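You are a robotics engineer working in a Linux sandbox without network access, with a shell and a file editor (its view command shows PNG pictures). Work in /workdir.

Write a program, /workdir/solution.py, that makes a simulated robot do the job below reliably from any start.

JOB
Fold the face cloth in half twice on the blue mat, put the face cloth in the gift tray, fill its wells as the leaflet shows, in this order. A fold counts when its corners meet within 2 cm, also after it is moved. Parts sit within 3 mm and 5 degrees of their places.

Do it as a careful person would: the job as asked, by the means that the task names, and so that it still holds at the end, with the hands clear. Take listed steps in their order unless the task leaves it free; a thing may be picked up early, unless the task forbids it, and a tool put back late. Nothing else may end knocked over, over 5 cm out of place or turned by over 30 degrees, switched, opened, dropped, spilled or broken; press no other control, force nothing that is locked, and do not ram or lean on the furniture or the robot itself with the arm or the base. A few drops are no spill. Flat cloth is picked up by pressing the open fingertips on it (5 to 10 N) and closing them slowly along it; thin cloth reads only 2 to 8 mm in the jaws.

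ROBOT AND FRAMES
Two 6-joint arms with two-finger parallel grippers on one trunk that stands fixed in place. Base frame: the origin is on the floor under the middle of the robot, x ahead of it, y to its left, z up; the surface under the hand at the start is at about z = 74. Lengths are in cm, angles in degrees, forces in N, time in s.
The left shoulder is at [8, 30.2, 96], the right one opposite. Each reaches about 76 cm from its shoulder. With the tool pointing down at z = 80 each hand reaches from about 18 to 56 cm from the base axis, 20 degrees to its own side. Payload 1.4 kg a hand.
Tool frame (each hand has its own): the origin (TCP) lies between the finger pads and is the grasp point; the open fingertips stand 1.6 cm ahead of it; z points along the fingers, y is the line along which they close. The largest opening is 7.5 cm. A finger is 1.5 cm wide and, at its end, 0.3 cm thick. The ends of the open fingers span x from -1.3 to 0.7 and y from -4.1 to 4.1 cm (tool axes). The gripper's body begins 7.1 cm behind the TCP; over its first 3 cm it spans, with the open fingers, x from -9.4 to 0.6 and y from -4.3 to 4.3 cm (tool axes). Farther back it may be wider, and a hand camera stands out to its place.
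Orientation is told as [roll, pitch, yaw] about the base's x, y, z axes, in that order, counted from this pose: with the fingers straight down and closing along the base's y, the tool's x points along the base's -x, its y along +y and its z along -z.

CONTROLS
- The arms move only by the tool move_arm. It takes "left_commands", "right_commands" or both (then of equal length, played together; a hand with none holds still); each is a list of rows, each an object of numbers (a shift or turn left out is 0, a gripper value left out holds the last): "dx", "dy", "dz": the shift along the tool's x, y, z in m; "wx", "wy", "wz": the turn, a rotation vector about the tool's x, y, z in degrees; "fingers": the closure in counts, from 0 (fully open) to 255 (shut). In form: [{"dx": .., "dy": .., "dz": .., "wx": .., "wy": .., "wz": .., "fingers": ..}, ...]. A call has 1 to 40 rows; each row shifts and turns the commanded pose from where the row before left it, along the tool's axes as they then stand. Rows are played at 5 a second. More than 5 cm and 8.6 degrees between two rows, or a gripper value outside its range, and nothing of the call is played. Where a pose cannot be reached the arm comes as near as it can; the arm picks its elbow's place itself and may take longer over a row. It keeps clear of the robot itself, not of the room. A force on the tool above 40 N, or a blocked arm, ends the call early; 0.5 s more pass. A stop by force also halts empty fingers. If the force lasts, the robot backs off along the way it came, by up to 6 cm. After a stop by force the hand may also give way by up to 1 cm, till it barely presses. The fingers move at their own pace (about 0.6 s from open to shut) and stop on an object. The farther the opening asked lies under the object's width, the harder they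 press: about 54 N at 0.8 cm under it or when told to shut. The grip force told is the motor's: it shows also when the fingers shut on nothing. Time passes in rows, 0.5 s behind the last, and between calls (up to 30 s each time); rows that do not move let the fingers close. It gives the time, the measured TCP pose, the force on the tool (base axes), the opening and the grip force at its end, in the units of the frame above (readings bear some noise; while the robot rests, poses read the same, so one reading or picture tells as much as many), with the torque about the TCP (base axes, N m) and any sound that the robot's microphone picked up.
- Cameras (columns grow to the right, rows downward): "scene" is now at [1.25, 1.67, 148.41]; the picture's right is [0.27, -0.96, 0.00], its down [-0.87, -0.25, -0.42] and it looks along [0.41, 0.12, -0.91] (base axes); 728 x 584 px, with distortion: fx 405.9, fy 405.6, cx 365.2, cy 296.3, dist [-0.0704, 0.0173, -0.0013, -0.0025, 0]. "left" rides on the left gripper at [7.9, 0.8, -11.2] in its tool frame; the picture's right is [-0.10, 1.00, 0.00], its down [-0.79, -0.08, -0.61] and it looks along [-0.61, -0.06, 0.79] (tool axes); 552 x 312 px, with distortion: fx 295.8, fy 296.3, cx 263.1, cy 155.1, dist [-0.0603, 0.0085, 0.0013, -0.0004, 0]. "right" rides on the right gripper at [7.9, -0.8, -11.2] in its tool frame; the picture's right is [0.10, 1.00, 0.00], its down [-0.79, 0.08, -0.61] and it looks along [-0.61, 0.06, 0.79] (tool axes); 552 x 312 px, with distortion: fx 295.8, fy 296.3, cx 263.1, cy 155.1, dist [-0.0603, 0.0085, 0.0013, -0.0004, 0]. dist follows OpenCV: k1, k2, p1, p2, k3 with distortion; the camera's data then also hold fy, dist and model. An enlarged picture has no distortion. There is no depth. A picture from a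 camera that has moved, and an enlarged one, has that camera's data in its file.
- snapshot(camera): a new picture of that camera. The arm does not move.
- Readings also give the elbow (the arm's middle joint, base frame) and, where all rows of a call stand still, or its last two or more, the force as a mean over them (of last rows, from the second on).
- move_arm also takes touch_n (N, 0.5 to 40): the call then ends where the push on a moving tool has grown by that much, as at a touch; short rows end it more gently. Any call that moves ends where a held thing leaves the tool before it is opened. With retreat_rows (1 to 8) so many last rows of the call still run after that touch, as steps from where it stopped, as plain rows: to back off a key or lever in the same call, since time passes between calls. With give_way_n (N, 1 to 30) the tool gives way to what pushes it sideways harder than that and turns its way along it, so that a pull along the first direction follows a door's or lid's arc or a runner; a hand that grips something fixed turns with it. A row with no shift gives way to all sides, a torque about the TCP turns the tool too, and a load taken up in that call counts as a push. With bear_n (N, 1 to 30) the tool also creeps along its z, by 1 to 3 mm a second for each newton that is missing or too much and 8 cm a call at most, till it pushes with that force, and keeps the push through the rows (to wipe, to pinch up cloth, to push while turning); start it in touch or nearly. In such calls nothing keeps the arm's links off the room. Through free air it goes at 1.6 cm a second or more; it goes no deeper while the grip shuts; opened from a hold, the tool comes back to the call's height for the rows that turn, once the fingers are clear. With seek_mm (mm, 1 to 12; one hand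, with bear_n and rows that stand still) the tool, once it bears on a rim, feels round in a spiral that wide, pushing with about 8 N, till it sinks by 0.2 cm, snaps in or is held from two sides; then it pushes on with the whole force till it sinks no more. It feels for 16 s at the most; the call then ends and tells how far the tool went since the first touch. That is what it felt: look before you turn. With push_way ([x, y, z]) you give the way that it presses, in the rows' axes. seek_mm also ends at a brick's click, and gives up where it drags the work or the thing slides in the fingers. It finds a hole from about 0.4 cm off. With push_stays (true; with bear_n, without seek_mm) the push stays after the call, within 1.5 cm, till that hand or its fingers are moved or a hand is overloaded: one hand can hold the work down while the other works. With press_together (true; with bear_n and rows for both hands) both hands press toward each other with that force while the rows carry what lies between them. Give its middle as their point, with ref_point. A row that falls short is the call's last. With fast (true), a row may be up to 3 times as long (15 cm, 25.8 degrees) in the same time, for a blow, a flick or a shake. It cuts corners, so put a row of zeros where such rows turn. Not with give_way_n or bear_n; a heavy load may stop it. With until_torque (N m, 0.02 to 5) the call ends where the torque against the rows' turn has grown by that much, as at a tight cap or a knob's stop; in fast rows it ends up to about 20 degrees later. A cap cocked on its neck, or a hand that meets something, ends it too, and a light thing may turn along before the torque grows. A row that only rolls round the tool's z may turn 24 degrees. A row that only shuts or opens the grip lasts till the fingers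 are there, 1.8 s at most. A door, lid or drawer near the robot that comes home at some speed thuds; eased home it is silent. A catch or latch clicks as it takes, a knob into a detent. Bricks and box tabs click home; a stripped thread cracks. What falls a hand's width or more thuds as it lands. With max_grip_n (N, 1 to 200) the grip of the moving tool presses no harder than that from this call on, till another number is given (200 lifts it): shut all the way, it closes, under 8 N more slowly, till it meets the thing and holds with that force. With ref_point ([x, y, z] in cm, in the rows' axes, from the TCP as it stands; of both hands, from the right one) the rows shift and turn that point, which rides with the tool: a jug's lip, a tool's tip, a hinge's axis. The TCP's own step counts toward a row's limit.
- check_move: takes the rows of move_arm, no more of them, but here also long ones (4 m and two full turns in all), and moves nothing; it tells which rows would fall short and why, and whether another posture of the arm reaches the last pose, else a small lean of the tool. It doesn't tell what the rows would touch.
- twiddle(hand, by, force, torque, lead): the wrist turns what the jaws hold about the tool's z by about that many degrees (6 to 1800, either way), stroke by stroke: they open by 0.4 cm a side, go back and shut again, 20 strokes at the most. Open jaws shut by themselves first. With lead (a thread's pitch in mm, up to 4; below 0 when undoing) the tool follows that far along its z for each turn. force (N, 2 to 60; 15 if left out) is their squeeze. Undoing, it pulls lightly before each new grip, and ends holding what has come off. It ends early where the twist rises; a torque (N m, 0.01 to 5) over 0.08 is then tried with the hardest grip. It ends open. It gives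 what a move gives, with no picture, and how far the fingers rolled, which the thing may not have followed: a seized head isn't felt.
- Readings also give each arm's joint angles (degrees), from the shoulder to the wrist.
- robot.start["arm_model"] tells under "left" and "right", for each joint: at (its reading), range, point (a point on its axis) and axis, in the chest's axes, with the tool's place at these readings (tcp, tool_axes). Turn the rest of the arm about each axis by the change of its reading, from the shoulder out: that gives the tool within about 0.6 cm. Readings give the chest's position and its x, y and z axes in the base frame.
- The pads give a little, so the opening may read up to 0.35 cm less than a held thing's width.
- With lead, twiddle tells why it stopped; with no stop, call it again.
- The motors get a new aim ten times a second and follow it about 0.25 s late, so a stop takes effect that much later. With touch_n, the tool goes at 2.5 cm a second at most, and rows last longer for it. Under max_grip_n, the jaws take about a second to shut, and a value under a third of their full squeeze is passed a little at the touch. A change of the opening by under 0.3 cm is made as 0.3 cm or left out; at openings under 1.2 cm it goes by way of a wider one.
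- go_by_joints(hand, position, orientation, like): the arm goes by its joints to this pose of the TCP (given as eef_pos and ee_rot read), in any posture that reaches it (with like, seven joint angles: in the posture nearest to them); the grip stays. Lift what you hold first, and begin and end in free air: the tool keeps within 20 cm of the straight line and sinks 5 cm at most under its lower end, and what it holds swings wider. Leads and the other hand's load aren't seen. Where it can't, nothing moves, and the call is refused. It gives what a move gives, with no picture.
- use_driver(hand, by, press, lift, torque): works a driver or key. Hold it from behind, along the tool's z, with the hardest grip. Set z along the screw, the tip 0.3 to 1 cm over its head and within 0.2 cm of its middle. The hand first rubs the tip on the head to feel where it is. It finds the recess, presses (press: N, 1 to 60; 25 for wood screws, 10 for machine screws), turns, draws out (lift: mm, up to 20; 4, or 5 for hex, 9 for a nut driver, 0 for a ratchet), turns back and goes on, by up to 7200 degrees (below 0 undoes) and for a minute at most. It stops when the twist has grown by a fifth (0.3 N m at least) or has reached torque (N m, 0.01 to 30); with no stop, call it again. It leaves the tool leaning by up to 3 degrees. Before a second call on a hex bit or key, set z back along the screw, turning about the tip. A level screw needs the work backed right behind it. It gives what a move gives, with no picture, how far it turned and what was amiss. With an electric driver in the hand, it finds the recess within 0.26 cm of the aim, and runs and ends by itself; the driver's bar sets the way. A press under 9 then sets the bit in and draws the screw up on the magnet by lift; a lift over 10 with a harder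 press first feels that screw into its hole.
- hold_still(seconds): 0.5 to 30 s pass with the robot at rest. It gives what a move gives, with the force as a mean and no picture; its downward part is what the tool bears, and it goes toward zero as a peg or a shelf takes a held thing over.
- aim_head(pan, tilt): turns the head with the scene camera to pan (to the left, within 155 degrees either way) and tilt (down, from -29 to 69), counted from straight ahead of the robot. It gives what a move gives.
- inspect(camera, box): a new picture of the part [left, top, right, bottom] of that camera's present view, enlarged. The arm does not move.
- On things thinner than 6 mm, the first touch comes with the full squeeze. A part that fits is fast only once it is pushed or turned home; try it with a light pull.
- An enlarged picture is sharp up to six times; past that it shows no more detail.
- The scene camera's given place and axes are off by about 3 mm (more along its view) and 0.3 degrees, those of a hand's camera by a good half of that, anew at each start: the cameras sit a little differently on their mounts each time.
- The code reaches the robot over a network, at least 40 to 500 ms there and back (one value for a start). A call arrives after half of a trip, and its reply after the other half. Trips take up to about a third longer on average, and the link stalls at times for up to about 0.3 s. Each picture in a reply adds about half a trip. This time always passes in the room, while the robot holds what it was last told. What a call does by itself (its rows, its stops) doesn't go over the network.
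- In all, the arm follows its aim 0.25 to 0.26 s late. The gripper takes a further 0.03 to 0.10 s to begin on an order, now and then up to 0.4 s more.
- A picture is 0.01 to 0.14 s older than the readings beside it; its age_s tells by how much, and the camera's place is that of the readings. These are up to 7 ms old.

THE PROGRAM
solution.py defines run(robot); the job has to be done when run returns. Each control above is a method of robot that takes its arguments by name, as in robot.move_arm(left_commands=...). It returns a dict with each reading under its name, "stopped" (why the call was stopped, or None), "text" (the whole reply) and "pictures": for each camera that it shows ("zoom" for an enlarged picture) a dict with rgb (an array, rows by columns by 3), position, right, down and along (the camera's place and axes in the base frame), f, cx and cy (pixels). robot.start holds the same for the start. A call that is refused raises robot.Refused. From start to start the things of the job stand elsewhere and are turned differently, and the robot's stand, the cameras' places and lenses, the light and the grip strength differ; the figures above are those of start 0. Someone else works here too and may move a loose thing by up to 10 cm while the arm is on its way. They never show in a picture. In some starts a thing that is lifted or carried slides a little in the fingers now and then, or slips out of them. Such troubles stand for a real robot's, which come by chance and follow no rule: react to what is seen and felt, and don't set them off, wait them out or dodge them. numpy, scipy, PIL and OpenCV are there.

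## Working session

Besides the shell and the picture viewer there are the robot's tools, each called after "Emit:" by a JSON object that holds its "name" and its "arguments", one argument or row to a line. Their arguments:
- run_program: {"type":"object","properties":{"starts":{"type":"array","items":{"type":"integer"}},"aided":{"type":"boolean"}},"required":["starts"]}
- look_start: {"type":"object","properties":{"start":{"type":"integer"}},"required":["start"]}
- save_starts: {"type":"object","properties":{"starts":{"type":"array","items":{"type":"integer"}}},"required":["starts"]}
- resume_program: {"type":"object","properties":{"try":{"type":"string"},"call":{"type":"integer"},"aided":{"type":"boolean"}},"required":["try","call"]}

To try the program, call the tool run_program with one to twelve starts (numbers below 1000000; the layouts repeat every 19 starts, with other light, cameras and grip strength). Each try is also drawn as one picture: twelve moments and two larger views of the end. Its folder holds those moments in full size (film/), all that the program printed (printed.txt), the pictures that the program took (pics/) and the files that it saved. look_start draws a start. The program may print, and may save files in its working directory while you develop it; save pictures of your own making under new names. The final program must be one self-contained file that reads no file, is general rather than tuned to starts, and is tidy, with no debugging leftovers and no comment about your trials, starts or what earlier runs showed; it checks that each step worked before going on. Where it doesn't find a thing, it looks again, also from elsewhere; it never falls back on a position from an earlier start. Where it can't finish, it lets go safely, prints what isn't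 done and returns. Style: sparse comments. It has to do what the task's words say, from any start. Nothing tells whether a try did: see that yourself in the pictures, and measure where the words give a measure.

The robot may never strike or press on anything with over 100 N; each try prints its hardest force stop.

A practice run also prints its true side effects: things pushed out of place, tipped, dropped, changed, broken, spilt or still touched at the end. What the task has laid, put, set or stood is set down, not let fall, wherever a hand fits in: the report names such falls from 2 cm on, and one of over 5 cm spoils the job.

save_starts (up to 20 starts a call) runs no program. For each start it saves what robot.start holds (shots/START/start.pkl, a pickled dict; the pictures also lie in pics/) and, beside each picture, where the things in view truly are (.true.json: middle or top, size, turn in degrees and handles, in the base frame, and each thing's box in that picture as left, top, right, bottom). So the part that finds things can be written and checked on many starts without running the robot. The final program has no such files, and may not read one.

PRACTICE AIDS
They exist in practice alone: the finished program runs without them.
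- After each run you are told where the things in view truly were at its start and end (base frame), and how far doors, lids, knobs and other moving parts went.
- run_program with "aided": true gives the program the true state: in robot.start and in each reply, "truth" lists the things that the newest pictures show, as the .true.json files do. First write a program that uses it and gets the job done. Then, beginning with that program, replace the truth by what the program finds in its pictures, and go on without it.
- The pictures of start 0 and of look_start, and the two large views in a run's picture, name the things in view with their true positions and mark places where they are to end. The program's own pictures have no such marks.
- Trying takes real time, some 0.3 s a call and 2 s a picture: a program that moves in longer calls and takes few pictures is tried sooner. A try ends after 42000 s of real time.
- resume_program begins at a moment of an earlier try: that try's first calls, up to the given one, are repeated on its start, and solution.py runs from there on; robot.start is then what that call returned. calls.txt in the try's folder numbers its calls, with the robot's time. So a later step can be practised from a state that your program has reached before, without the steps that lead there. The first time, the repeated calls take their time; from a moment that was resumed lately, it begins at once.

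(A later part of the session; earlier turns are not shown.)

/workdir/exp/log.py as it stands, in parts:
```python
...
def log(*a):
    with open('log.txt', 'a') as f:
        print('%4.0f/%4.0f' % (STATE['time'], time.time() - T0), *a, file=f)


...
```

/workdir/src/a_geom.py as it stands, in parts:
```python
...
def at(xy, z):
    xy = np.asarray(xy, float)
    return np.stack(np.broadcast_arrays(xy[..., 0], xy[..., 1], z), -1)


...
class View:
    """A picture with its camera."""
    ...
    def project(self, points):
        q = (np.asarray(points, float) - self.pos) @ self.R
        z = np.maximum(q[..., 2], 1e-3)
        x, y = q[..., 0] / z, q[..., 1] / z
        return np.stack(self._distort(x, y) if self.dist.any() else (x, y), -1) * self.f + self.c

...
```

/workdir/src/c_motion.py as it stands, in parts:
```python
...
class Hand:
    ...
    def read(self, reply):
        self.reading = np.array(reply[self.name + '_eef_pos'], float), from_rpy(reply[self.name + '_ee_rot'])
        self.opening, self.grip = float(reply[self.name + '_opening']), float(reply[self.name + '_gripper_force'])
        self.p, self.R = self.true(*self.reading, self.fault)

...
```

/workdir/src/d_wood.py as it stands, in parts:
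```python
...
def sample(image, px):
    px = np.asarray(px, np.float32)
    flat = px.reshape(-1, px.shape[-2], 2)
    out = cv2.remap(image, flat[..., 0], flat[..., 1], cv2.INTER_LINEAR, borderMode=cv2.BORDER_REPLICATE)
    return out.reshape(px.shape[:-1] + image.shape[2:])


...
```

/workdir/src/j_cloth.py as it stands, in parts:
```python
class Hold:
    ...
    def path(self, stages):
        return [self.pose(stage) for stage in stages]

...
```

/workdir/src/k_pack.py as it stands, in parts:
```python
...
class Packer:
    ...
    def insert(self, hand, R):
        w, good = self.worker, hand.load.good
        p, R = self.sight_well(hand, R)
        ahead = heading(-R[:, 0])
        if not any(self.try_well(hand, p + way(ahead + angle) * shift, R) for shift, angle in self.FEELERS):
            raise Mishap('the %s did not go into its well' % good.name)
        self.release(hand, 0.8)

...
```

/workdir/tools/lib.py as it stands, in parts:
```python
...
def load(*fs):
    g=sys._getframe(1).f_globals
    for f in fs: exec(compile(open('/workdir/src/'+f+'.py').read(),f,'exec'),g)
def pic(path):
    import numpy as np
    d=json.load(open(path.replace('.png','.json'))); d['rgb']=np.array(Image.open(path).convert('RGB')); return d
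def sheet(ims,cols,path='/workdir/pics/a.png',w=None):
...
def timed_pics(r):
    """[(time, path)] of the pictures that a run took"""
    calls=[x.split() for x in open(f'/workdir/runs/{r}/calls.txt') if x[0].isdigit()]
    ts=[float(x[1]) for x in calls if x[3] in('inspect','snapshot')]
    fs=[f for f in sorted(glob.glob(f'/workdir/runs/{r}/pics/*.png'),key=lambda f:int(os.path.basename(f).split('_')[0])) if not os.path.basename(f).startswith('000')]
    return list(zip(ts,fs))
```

```bash
cd /workdir; cat > tools/t40.py <<'EOF'
"""plan views (z=1.4) before release of fold 2 and after"""
import sys,re,ast;sys.path.insert(0,'/workdir/tools')
from lib import *
load('a_geom','d_wood')
C=lambda l:np.array(ast.literal_eval(re.search(r'\[\[[-\d.,\[\]]+\]\]',l).group(0)))
ims=[]
for r in sys.argv[1:]:
    L=open(f'runs/{r}/log.txt').read().split('\n');l1=[l for l in L if '== fold_once' in l][0];l=[l for l in L if '## released' in l][0];t=float(l[:4])
    side=int(re.search(r't7\d\.\d (-?1) ',l1).group(1));order=[1,2,3,0] if side>0 else [0,3,2,1]
    c=C(l1)[order];e=(c[0]-c[3])[:2];e/=np.linalg.norm(e);M=np.array([np.array([-e[1],e[0]])*side,e]);o=c[0,:2]
    Z=[(s,f) for s,f in timed_pics(r) if 'zoom' in f]
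    for f in ([f for s,f in Z if s<t][-1],[f for s,f in Z if s>t][0] if 'start67' not in r else None):
        if not f: ims.append(np.zeros((10,10,3),np.uint8));continue
        v=View(pic(f));A,O=np.meshgrid(np.arange(17,-3,-.05),np.arange(-18,4,.05),indexing='ij')
        im=sample(v.rgb,v.project(at(o+np.dstack([A,O])@M,75.4)))
        for k in range(-18,4,2): im[::4,int((k+18)*20)]=(255,0,0) if k==-14 else (0,0,0)
        ims.append(im)
sheet(ims,4)
EOF
python3 tools/t40.py 027_start6{3,4,5,6,8,7}
```

```text
(no output)
```

View /workdir/pics/a.png

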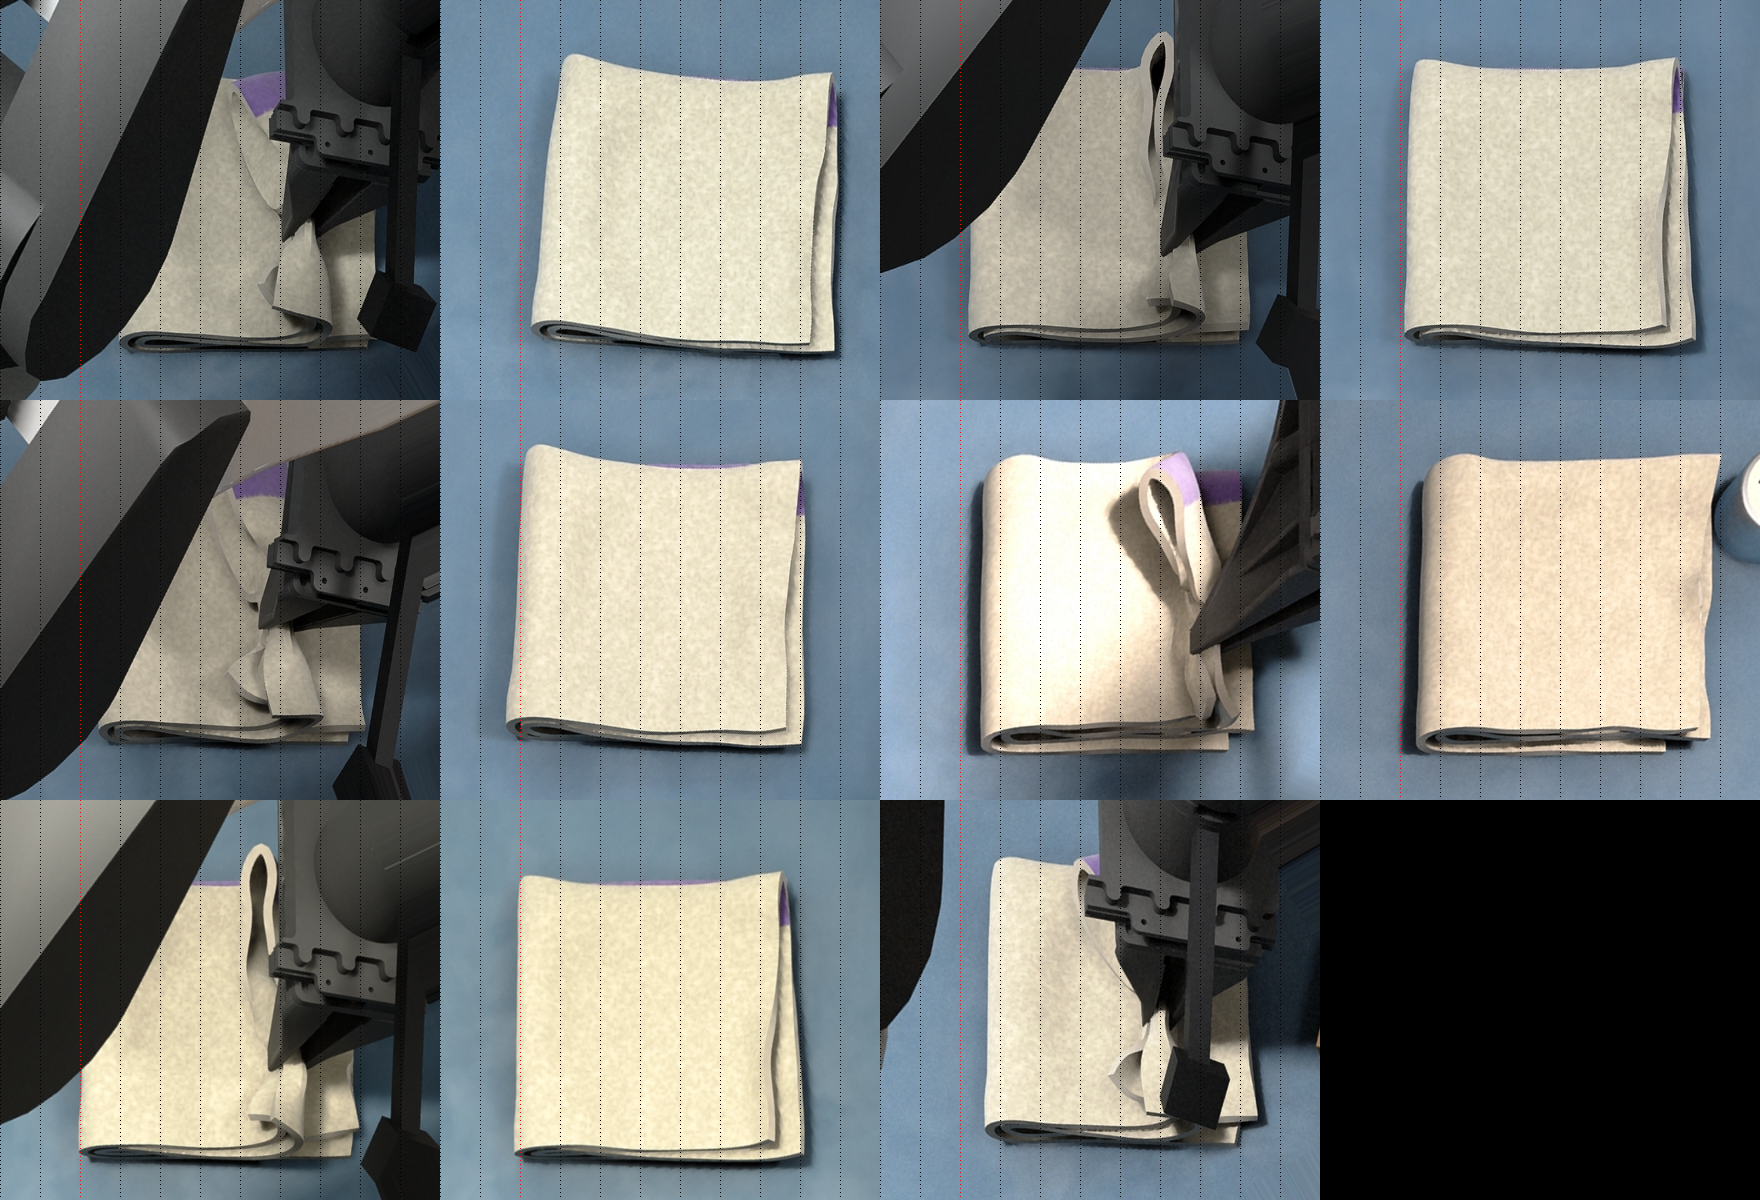

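```bash
cd /workdir; wc -l src/*.py
```

```text
   136 src/a_geom.py
    84 src/b_kin.py
   170 src/c_motion.py
   225 src/d_wood.py
    50 src/e_colour.py
   264 src/f_goods.py
   109 src/g_clothsee.py
    76 src/h_room.py
   217 src/i_worker.py
   411 src/j_cloth.py
   333 src/k_pack.py
    17 src/z_run.py
  2092 total
```

```bash
cd /workdir; cat src/j_cloth.py
```

```text
class Hold:
    """A hand at a point of the cloth's edge, or at many. A stage is: run in from that point, height, tip, opening."""

    def __init__(self, hand, flip, lean, edge, inward, floor=MAT_Z):
        self.hand, self.flip, self.lean = hand, flip, lean
        self.edge, self.inward = at(edge, floor), inward

    def moved(self, edge, inward, floor=MAT_Z):
        return Hold(self.hand, self.flip, self.lean, edge, inward, floor)

    def pose(self, stage):
        R = tipped(self.inward + 90 * self.flip, self.lean, self.inward, stage[2])
        p = self.edge + way(self.inward) * stage[0] + UP * stage[1] - R @ FINGERTIP
        return p, np.broadcast_to(R, p.shape + (3,))

    def path(self, stages):
        return [self.pose(stage) for stage in stages]

    def ease(self, room, stages):
        ease = np.full(self.edge.shape[:-1] or 1, 1.8)
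        for stage in stages:
            p, R = self.pose(stage)
            left = ease > 0
            if left.any():
                ease[left] = np.minimum(ease[left], room.ease(self.hand, p.reshape(-1, 3)[left], R.reshape(-1, 3, 3)[left], stage[3]))
        return ease


class Pinch:
    """The inner finger stands on the cloth at this depth, and the outer one slides in from beside the edge."""

    def __init__(self, depth, tip, press, held=0.0, squeeze=200):
        self.depth, self.tip, self.press, self.held, self.squeeze = depth, tip, press, held, squeeze
        self.opening = (depth + 0.9) / way(tip)[0]
        self.stages = [self.stage(self.opening), self.stage(0.4, 4)]

    def stage(self, opening, lift=0):
        half = way(self.tip) * opening / 2
        return self.depth - half[0], 0.1 + half[1] + lift, self.tip, opening


class Folder:
    """Spreads the cloth, folds it twice and puts it in the tray."""
    CORNER, END, STACK, UNPINCH = Pinch(3.2, 0, 7), Pinch(3.5, 4, 9), Pinch(6.0, 10, 9, 1.3), Pinch(6.0, 0, 0)
    INSET, END_FROM_CREASE, END_SHIFT, STRIPE, STACK_FROM_END = 2.0, 10.2, 0.6, 10.7, 7.0
    # The second fold draws the outer layer in. For that, the first leaves the top layer askew, its two corners ahead by these.
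    SKEW, LEEWAY = 0.9, np.array([-0.9, 0.45])
    HANG = [(2, 17, 25, 0.4)] + [(-4, 28.4, 25, 0.4)] * 4
    LAY = [(-3, 25.9, 25, 0.4), (3.5, 21.9, 25, 0.4), (15.5, 9.9, 25, 0.4)]
    BACK = [(12, 10, 25, 0.4), (7, 6, 25, 0.4), (2.8, 2.6, 25, 0.4)]
    DROP = [(2.4, 1.7, 25, 3.0), (-0.3, 5.2, 17, 3.0), (-1.3, 9.1, 0, 3.0)]
    END_UP = [(7, 4.3, 0, 0.8), (13.8, 8.5, -10, 0.8)]
    END_DOWN = [(-7.1, 6.5, -25, 0.8), (-3.9, 4, -25, 0.8), (-4.3, 4, -25, 0.8)]
    END_DROP = [(-3.9, 3, -25, 4.3), (-2.5, 3.5, 0, 4.3), (0.5, 4.1, 20, 4.3), (3.5, 4.6, 20, 4.3), (3.8, 8.5, 10, 4.3)]
    STACK_UP = [(8, 4.5, 25, 1.2), (11, 9, 25, 1.2), (12, 15.5, 25, 1.2)]
    STACK_DOWN = [(14, 15, 25, 1.2), (14, 9.5, 25, 1.2), (10.5, 6.5, 25, 1.2), (8, 4.5, 25, 1.2)]
    STACK_DROP = [(6.2, 2.6, 12, 1.2), UNPINCH.stage(1.2, 1.8), UNPINCH.stage(6.6, 1.1), UNPINCH.stage(6.6, 7)]

    def __init__(self, worker):
        self.worker, self.room = worker, worker.room
        self.ahead, self.side, self.seen, self.done = 0.0, 1, None, 0
        self.ways = list(product(worker.hands, (1, -1), (0, 15, 30, -15)))

    def mask(self, view, area, in_tray=False):
        w = self.worker
        hidden = cover(view, [w.board.box()] + [w.tray.box()] * (not in_tray) + [f.solid() for f in w.found.values()], 2)
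        shown = cover(view, [at(area, MAT_Z)]) & cover(view, [at(w.mat_area, MAT_Z)]) & ~(hidden | w.arms_in(view))
        return cloth_mask(view, w.mat, shown, in_tray)

    def outline(self, round_about=None, levels=(CLOTH_TOP,), in_tray=False):
        """The cloth's outline, from an enlarged picture of that area or of where it is found."""
        w = self.worker
        if round_about is None:
            view = w.snap()
            self.seen = self.mask(view, rectangle(((w.back - w.mat_front) / 2, 55), ((w.back + w.mat_front) / 2, 15)))
            round_about = outline_of(view, self.seen)
            if not len(round_about):
                raise Mishap('the cloth is not to be seen')
        low, high = round_about[:, :2].min(0) - 3, round_about[:, :2].max(0) + 3
        low[0] = max(low[0], w.mat_front + 0.3)
        area = rectangle((high - low) / 2, (high + low) / 2)
        view = w.zoom(w.view, at(area, MAT_Z + 1))
        return outline_of(view, self.mask(view, area, in_tray), levels)

    def quad(self, layers, length):
        """The corners of the folded cloth, if it lies square with about that length."""
        quad = quad_of(self.outline(levels=CLOTH_TOP + np.array([0, 0.8 * (layers - 1)])), self.ahead)
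        if quad is None or abs(dist(quad, np.roll(quad, -1, 0)) - [CLOTH_SIDE / 2, length] * 2).max() > 2.6:
            raise Mishap('the folded cloth does not lie square')
        self.ahead = heading(quad[2] - quad[1]) - 90
        return quad

    def unmoved(self):
        """Whether what shows of the cloth's rim is where it was seen."""
        w, view = self.worker, self.worker.snap()
        cloth, mat = cloth_and_mat(view, w.mat)
        clear = w.arms_in(view) == 0
        inside = clear & ndi.binary_erosion(self.seen, iterations=3)
        return (mat > np.maximum(cloth, 0.4))[inside].sum() < 30 + 0.03 * inside.sum()

    def hover(self, hold, pinch):
        w = self.worker
        w.jaws([hold.hand], pinch.opening)
        w.travel(hold.hand, *hold.pose(pinch.stage(pinch.opening, 4)))

    def slide(self, hold, stages, openings, shift=0.0, **options):
        """Moves the hand in step with its fingers, which are quicker by a row."""
        poses = hold.path(stages[1:] + stages[-1:] * 2)
        self.worker.move({hold.hand: [(p + shift, R, opening) for (p, R), opening in zip(poses, np.r_[openings, openings[-1]])]}, **options)

    def pinch(self, hold, pinch):
        w, hand = self.worker, hold.hand
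        above, R = hold.pose(pinch.stage(pinch.opening))
        w.go(hand, above + UP * 1.3)
        w.settle([hand])
        push = dict(bear_n=pinch.press, push_way=(R.T @ -UP).tolist())
        w.stay(hand, 7, may_stop=True, **dict(push, bear_n=3.0))
        w.stay(hand, 7, may_stop=True, **push)
        shift = hand.p - above
        self.slide(hold, [pinch.stage(a) for a in np.linspace(pinch.opening, 0, 9).clip(pinch.held)],
                   np.linspace(pinch.opening, 0, 9), shift, may_stop=True, max_grip_n=pinch.squeeze, **push)
        if hand.opening > pinch.held + 1.4 or hand.grip < 5:
            w.jaws([hand], 0)
        w.go(hand, hand.p + UP * 1.5)
        if hand.opening < 0.15:
            raise Mishap('the %s fingers did not catch the cloth' % hand.name)

    def grasp(self, holds, pinch):
        for hold in holds:
            self.hover(hold, pinch)
        if not self.unmoved():
            raise Mishap('the cloth was moved')
        if self.worker.tray_moved():
            raise Mishap('the tray was moved')
        for hold in holds:
            self.pinch(hold, pinch)

    def carry(self, holds, stages, step=1.5):
        self.worker.move({hold.hand: hold.path(stages) for hold in holds}, step=step)
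        if any(hold.hand.opening < 0.15 for hold in holds):
            raise Mishap('the cloth slipped from the fingers')

    def hanging(self, hands):
        """A solid round the cloth that hangs from these hands."""
        spread = 5 if len(hands) > 1 else 8
        below = [hand.p + grid((-spread, spread), (-spread, spread), (0, MAT_Z - hand.p[2])) for hand in hands]
        return [np.vstack(below)]

    def let_go(self, holds, stages):
        w, hands = self.worker, [hold.hand for hold in holds]
        self.carry(holds, stages[:1])
        w.jaws(hands, stages[0][3])
        self.carry(holds, stages[1:], 2)
        w.park(*hands)

    def corner_holds(self, right, left):
        """For each hand, the ways to hold its corner by the edge that runs to the other one."""
        w = self.worker
        return [[Hold(hand, hand.side, lean, corner.p + way(yaw)[:2] * self.INSET, yaw - 90 * hand.side) for lean in leans]
                for hand, corner, yaw, leans in ((w.right, right, right.ahead, (20, 30, 10, 38)), (w.left, left, left.behind, (10, 20, 0, 30)))]

    def apart(self, *holds):
        """The gap between the two hands as they pinch."""
        one, other = (Room.BALLS[:, :3] @ R.T + p for p, R in (hold.pose(self.CORNER.stage(0.4)) for hold in holds))
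        return (dist(one[:, None], other) - Room.BALLS[:, 3:] - Room.BALLS[:, 3]).min()

    def plan_corners(self, outline):
        """Holds on two corners of one edge, or else a shift that the cloth needs first."""
        shifts = at(grid(np.arange(-10, 11, 2), np.arange(-10, 11, 2)), 0)
        cost = np.linalg.norm(shifts, axis=1) / 8 - np.minimum(self.gaps(at(outline[::8], MAT_Z) + shifts[:, None]), 4) / 2
        corners = [corner for corner in corners_of(outline) if corner.flaw < 2.2]
        pairs = [(a, b) for a in corners for b in corners if a is not b and a.flaw + b.flaw < 3.3
                 and 23 < (b.run - a.run) % (0.2 * len(outline)) < 33 and a.p[1] < b.p[1]]
        still, plans = len(shifts) // 2, []
        for pair in sorted(pairs, key=lambda pair: pair[0].flaw + pair[1].flaw)[:3]:
            ways = self.corner_holds(*pair)
            ease = np.array([[hold.moved(hold.edge + shifts, hold.inward).ease(self.room, self.CORNER.stages) for hold in some]
                             for some in ways])
            both = [(min(ease[0, i, still], ease[1, j, still], self.apart(a, b) - 1.5, 1.0) - (i + j) / 50, [a, b])
                    for (i, a), (j, b) in product(*map(enumerate, ways))]
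            fit, holds = max(both, key=lambda option: option[0])
            if fit > 0.45 or ease[..., still].max(1).min() > 0.5:
                return holds, None, None
            total = cost - 2 * ease.max(1).min(0)
            plans.append((total.min(), total.argmin(), pair[ease[..., still].max(1).argmin()].p))
        if plans:
            _, best, near = min(plans, key=lambda plan: plan[0])
        else:
            best, near = cost.argmin(), outline[self.room.gap(at(outline, MAT_Z)[:, None]).argmin()]
        return None, shifts[best], near

    def gaps(self, rims):
        return np.minimum(self.room.gap(rims, far=5.0), rims[..., 0].min(-1) - self.worker.mat_front + 1)

    def tug(self, outline, near, shift):
        """Drags the cloth by a pinch a little way in from that point."""
        w = self.worker
        inward = unit(outline.mean(0) - near)
        spot = at(near + 7.5 * inward, MAT_Z + 1.2)
        x = grid(heading(inward) + np.array([0, 180, 25, -25, 155, 205]), (0, 15, 30))
        R = grip_axes(*x.T)
        p = spot - R @ FINGERTIP
        ease = np.array([np.minimum(self.room.ease(hand, p, R, 6.0), self.room.ease(hand, p + shift, R, 6.0)) for hand in w.hands])
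        side, best = np.unravel_index(np.minimum(ease, 1.5).argmax(), ease.shape)
        hand, p, R = w.hands[side], p[best], R[best]
        w.jaws([hand], 6.0)
        w.travel(hand, p + UP * 6, R)
        w.go(hand, p + UP * 0.6, touch_n=14, may_stop=True)
        w.stay(hand, 8, bear_n=5.0, push_way=(R.T @ -UP).tolist())
        w.jaws([hand], 0)
        start = hand.p + UP * 1.0
        w.move({hand: [(start, R), (start + shift, R)]}, step=1.5)
        w.jaws([hand], 5.0)
        w.go(hand, hand.p + UP * 7)
        w.park(hand)

    def edge_hold(self, hand, lean, origin, ahead):
        """A hand at its end of the edge that has its middle at origin."""
        return Hold(hand, -hand.side, lean, origin + way(ahead + 90)[..., :2] * hand.side * (CLOTH_SIDE / 2 - self.INSET), ahead)

    def tray_holds(self, hold, middle):
        """The four ways to lay the cloth in the tray; middle is from the held edge to its middle, along and across."""
        tray = self.worker.tray
        inward = tray.pose[2] + 90 * np.arange(4)
        return hold.moved(tray.world(Tray.COMPARTMENT) - turn(UP, inward) @ at(middle, 0), inward, MAT_Z + Tray.FLOOR)

    def plan_spread(self, holds):
        """Where to lay the cloth out so that all later steps are in reach: its near edge's middle, heading, leans, and the end to fold over."""
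        w, room = self.worker, self.room
        x = grid(np.arange(max(27, w.mat_front + 4.5), 39, 1.5), np.arange(-2, 38, 0.75), np.arange(-18, 19, 6))
        rim = along(rectangle((8.5, CLOTH_SIDE / 2), (8.5, 0)), 1.5)[0]
        gaps = self.gaps(at(x[:, None, :2], MAT_Z) + at(rim, 0) @ turn(UP, x[:, 2]).swapaxes(1, 2))
        x, gaps = (a[gaps > min(1.5, gaps.max() - 0.5)] for a in (x, gaps))
        leans, stages = (10, 20, 30), [self.HANG[-1], self.LAY[-1]] + self.DROP
        first = np.array([[self.edge_hold(hold.hand, lean, x[:, :2], x[:, 2]).ease(room, stages) - abs(lean - hold.lean) / 40
                           for lean in leans] for hold in holds])
        keep = np.argsort(-first.max(1).min(0) - np.minimum(gaps, 3.5) / 2)[:300]
        x, gaps, first, scores = x[keep], gaps[keep], first[..., keep], []
        for side in (1, -1):
            def end(side, run):
                return x[:, :2] + (way(x[:, 2]) * run + way(x[:, 2] + 90) * side * CLOTH_SIDE / 2)[:, :2], x[:, 2] - 90 * side
            second = [self.second_ease(Hold(*how, *end(side, 4.5)), end(-side, 4.5)[0]) for how in self.ways]
            near = x[:, :2] - way(x[:, 2] + 90)[:, :2] * side * (CLOTH_SIDE / 2 - self.STACK_FROM_END)
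            third = [self.stack_ease(Hold(*how, near, x[:, 2]), (7.5, side * (7 - self.STACK_FROM_END))).max(0) for how in self.ways]
            ease = np.array([*first.max(1), np.max(second, 0), np.max(third, 0)])
            scores.append(ease.min(0) + 0.1 * ease.sum(0) + np.minimum(gaps, 3.5) / 2 - abs(x[:, 2]) / 60 - x[:, 0] / 60 + 0.15 * side)
        other, best = np.unravel_index(np.argmax(scores), np.shape(scores))
        return x[best, :2], x[best, 2], [leans[e[:, best].argmax()] for e in first], 1 - 2 * other

    def fold_once(self):
        """Hangs the cloth by two corners, lays over half of it down, and brings those corners back onto the other two."""
        w = self.worker
        for _ in range(4):
            outline = self.outline()
            holds, shift, near = self.plan_corners(outline)
            if holds:
                break
            self.tug(outline, near, shift)
        else:
            raise Mishap('two corners of the cloth could not be got at')
        origin, ahead, leans, self.side = self.plan_spread(holds)
        hands = [hold.hand for hold in holds]

        def edge():
            return [self.edge_hold(hand, lean, origin, ahead) for hand, lean in zip(hands, leans)]
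        self.grasp(holds, self.CORNER)
        self.carry(holds, [self.CORNER.stage(0.4, 6.5)], 2.5)
        w.settle(hands, 0.3, 1)
        self.carry(edge(), self.HANG, 2.5)
        if w.tray_moved(self.hanging(hands)):
            origin, ahead, leans, self.side = self.plan_spread(holds)
            self.carry(edge(), self.HANG[1:], 2.5)
        self.carry(edge(), self.LAY)
        corners = self.laid_corners(origin, ahead)
        self.ahead, leeway = heading(corners[1] - corners[0]) - 90, self.LEEWAY[::-self.side]
        origin, ahead = self.advanced(corners.mean(0) - way(self.ahead + 90)[:2] * self.side * self.SKEW, self.ahead, leeway)
        self.carry(edge(), self.BACK)
        w.settle(hands, 0.2, 2)
        for _ in range(2):
            leads = self.corner_leads(corners)
            if leads is None or abs(leads - leeway).max() < 0.35:
                break
            origin, ahead = self.advanced(origin, ahead, 0.8 * (leeway - leads).clip(-1.5, 1.5))
            self.carry(edge(), self.BACK[-1:])
            w.settle(hands, 0.15, 2)
        self.let_go(edge(), self.DROP)

    def laid_corners(self, origin, ahead):
        """The right and the left corner that lie on the mat."""
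        area = origin + rectangle((5, 15), (2, 0)) @ turn(UP, ahead)[:2, :2].T
        found = [corner for corner in corners_of(self.outline(area)) if corner.flaw < 3]
        ends = [origin + way(ahead + 90 * side)[:2] * CLOTH_SIDE / 2 for side in (-1, 1)]
        corners = np.array([min((corner.p for corner in found), key=lambda p: dist(p, end), default=origin) for end in ends])
        if dist(corners, ends).max() > 5 or abs(dist(*corners) - CLOTH_SIDE) > 1.3:
            raise Mishap('the cloth did not lie out flat')
        return corners

    def advanced(self, origin, ahead, shifts):
        """An edge's middle and heading after its right and left corner have gone ahead by these."""
        return origin + way(ahead)[:2] * shifts.mean(), ahead - np.degrees((shifts[1] - shifts[0]) / CLOTH_SIDE)

    def corner_leads(self, corners):
        """How far the two held corners would come to lie ahead of these, told by the stripe on the top layer."""
        w, out = self.worker, way(self.ahead)
        view = w.zoom(w.view, [at(corners, MAT_Z) + out * run for run in (-3, 17)])
        shares = colour_shares(view, w.mat)
        return edge_offsets(view, shares['cream'] + shares['white'], shares['purple'], corners + out[:2] * self.STRIPE, out, MAT_Z + 2)

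    def second_ease(self, hold, goal):
        return np.minimum(hold.ease(self.room, self.END.stages + self.END_UP[-1:]),
                          hold.moved(goal, hold.inward).ease(self.room, self.END_DOWN[:1] + self.END_DROP)) - abs(hold.lean) / 60

    def fold_twice(self):
        """Brings one end over onto the other."""
        w, quad = self.worker, self.quad(2, CLOTH_SIDE)
        start, goal = (quad[j] + unit(quad[k] - quad[j]) * self.END_FROM_CREASE for k, j in ((3, 2), (0, 1))[::self.side])
        goal = goal + way(self.ahead)[:2] * self.END_SHIFT
        hold = max((Hold(*how, start, self.ahead - 90 * self.side) for how in self.ways),
                   key=lambda hold: min(self.second_ease(hold, goal)[0], 1.2 - abs(hold.lean) / 60) + 0.1 * hold.flip * self.side)
        self.grasp([hold], self.END)
        over = hold.moved(goal, hold.inward)
        w.move({hold.hand: hold.path(self.END_UP) + over.path(self.END_DOWN)}, step=1.5)
        w.settle([hold.hand], 0.2, 2)
        self.let_go([over], self.END_DROP)

    def stack_ease(self, hold, middle):
        there = self.tray_holds(hold, middle).ease(self.room, self.STACK_DOWN[:2] + self.STACK_DROP)
        return np.minimum(hold.ease(self.room, self.STACK.stages + self.STACK_UP[-1:]), there[:, None]) - abs(hold.lean) / 60

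    def near_edge(self, quad):
        """Where the folded cloth is held, the heading in from there, and the way from there to its middle."""
        open_end, spine = quad[[0, 3][::self.side]]
        edge, inward = open_end + unit(spine - open_end) * self.STACK_FROM_END, heading(quad[0] - quad[3]) + 90
        return edge, inward, turn(UP, -inward)[:2, :2] @ (quad.mean(0) - edge) + [0.4, 0]

    def unpinch(self, hold):
        """Lets go while the inner finger pins the layers, so that they do not slide."""
        w, openings = self.worker, np.linspace(1.2, 6.6, 7)
        self.carry([hold], self.STACK_DROP[:2])
        w.settle([hold.hand], 0.2, 1)
        self.carry([hold], [self.UNPINCH.stage(1.2, 1.1)])
        self.slide(hold, [self.UNPINCH.stage(a, 1.1) for a in openings], openings)
        self.carry([hold], self.STACK_DROP[-1:])
        w.park(hold.hand)

    def to_tray(self):
        """Lifts the folded cloth by its near edge and drags it down into the tray."""
        w, (edge, inward, middle) = self.worker, self.near_edge(self.quad(4, CLOTH_SIDE / 2))

        def scores(hold):
            turns = wrap(self.tray_holds(hold, middle).inward - inward)
            return np.minimum(self.stack_ease(hold, middle)[:, 0], 1.2 - abs(hold.lean) / 60) - abs(turns) / 600
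        hold = max((Hold(*how, edge, inward) for how in self.ways), key=lambda hold: scores(hold).max())
        hand = hold.hand
        self.grasp([hold], self.STACK)
        self.carry([hold], self.STACK_UP)
        w.settle([hand], 0.3, 1)
        for _ in range(4):
            there, best = self.tray_holds(hold, middle), scores(hold).argmax()
            over = hold.moved(there.edge[best], there.inward[best], there.edge[best, 2])
            above = over.pose(self.STACK_DOWN[0])
            w.move({hand: list(zip(*hand.kin.arc(hand.aim, above, 4))) + [above] * 3}, step=2.5)
            if not w.tray_moved(self.hanging([hand])):
                self.carry([over], self.STACK_DOWN[1:])
                if not w.tray_moved(self.hanging([hand])):
                    break
                self.carry([over], self.STACK_UP)
        self.unpinch(over)
        self.ahead = over.inward
        self.check_in_tray()

    def check_in_tray(self):
        w = self.worker
        w.find_tray()
        area = w.tray.world(at(rectangle((9.5, 9.5), Tray.COMPARTMENT[:2]), 0))
        outline = self.outline(area, CLOTH_TOP + Tray.FLOOR + np.array([0, 2.4]), True)
        if len(outline) < 150 or outside_by(area[:, :2], outline).max() > 1.5:
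            raise Mishap('the cloth does not lie in the tray')
        w.cloth_packed = True

    def back_off(self):
        """Lays down what the hands hold of the cloth, and takes them away."""
        w = self.worker
        for hand in w.hands:
            hand.resync()
        holding = [hand for hand in w.hands if hand.width == 0 and hand.opening > 0.15]
        if holding:
            drops = [max(0, hand.p[2] - MAT_Z - 7) for hand in holding]
            w.move({hand: [(hand.p + drop * (way(self.ahead) / 2 - UP), hand.R)] for hand, drop in zip(holding, drops)}, 1.5, may_stop=True)
        away = [hand for hand in w.hands if not w.parked(hand)]
        if away:
            w.jaws(away, 4.0, may_stop=True)
            w.move({hand: [(at(hand.p, max(hand.p[2], MAT_Z + 12)), hand.R)] for hand in away}, 2, may_stop=True)
        for hand in away:
            w.park(hand)

    def fold_and_pack(self):
        steps, mishaps = (self.fold_once, self.fold_twice, self.to_tray), 0
        while self.done < len(steps):
            try:
                self.worker.survey()
                steps[self.done]()
                self.done += 1
            except Mishap as mishap:
                mishaps += 1
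                self.back_off()
                if mishaps > 6:
                    raise
                print('%s; trying again' % mishap)
```

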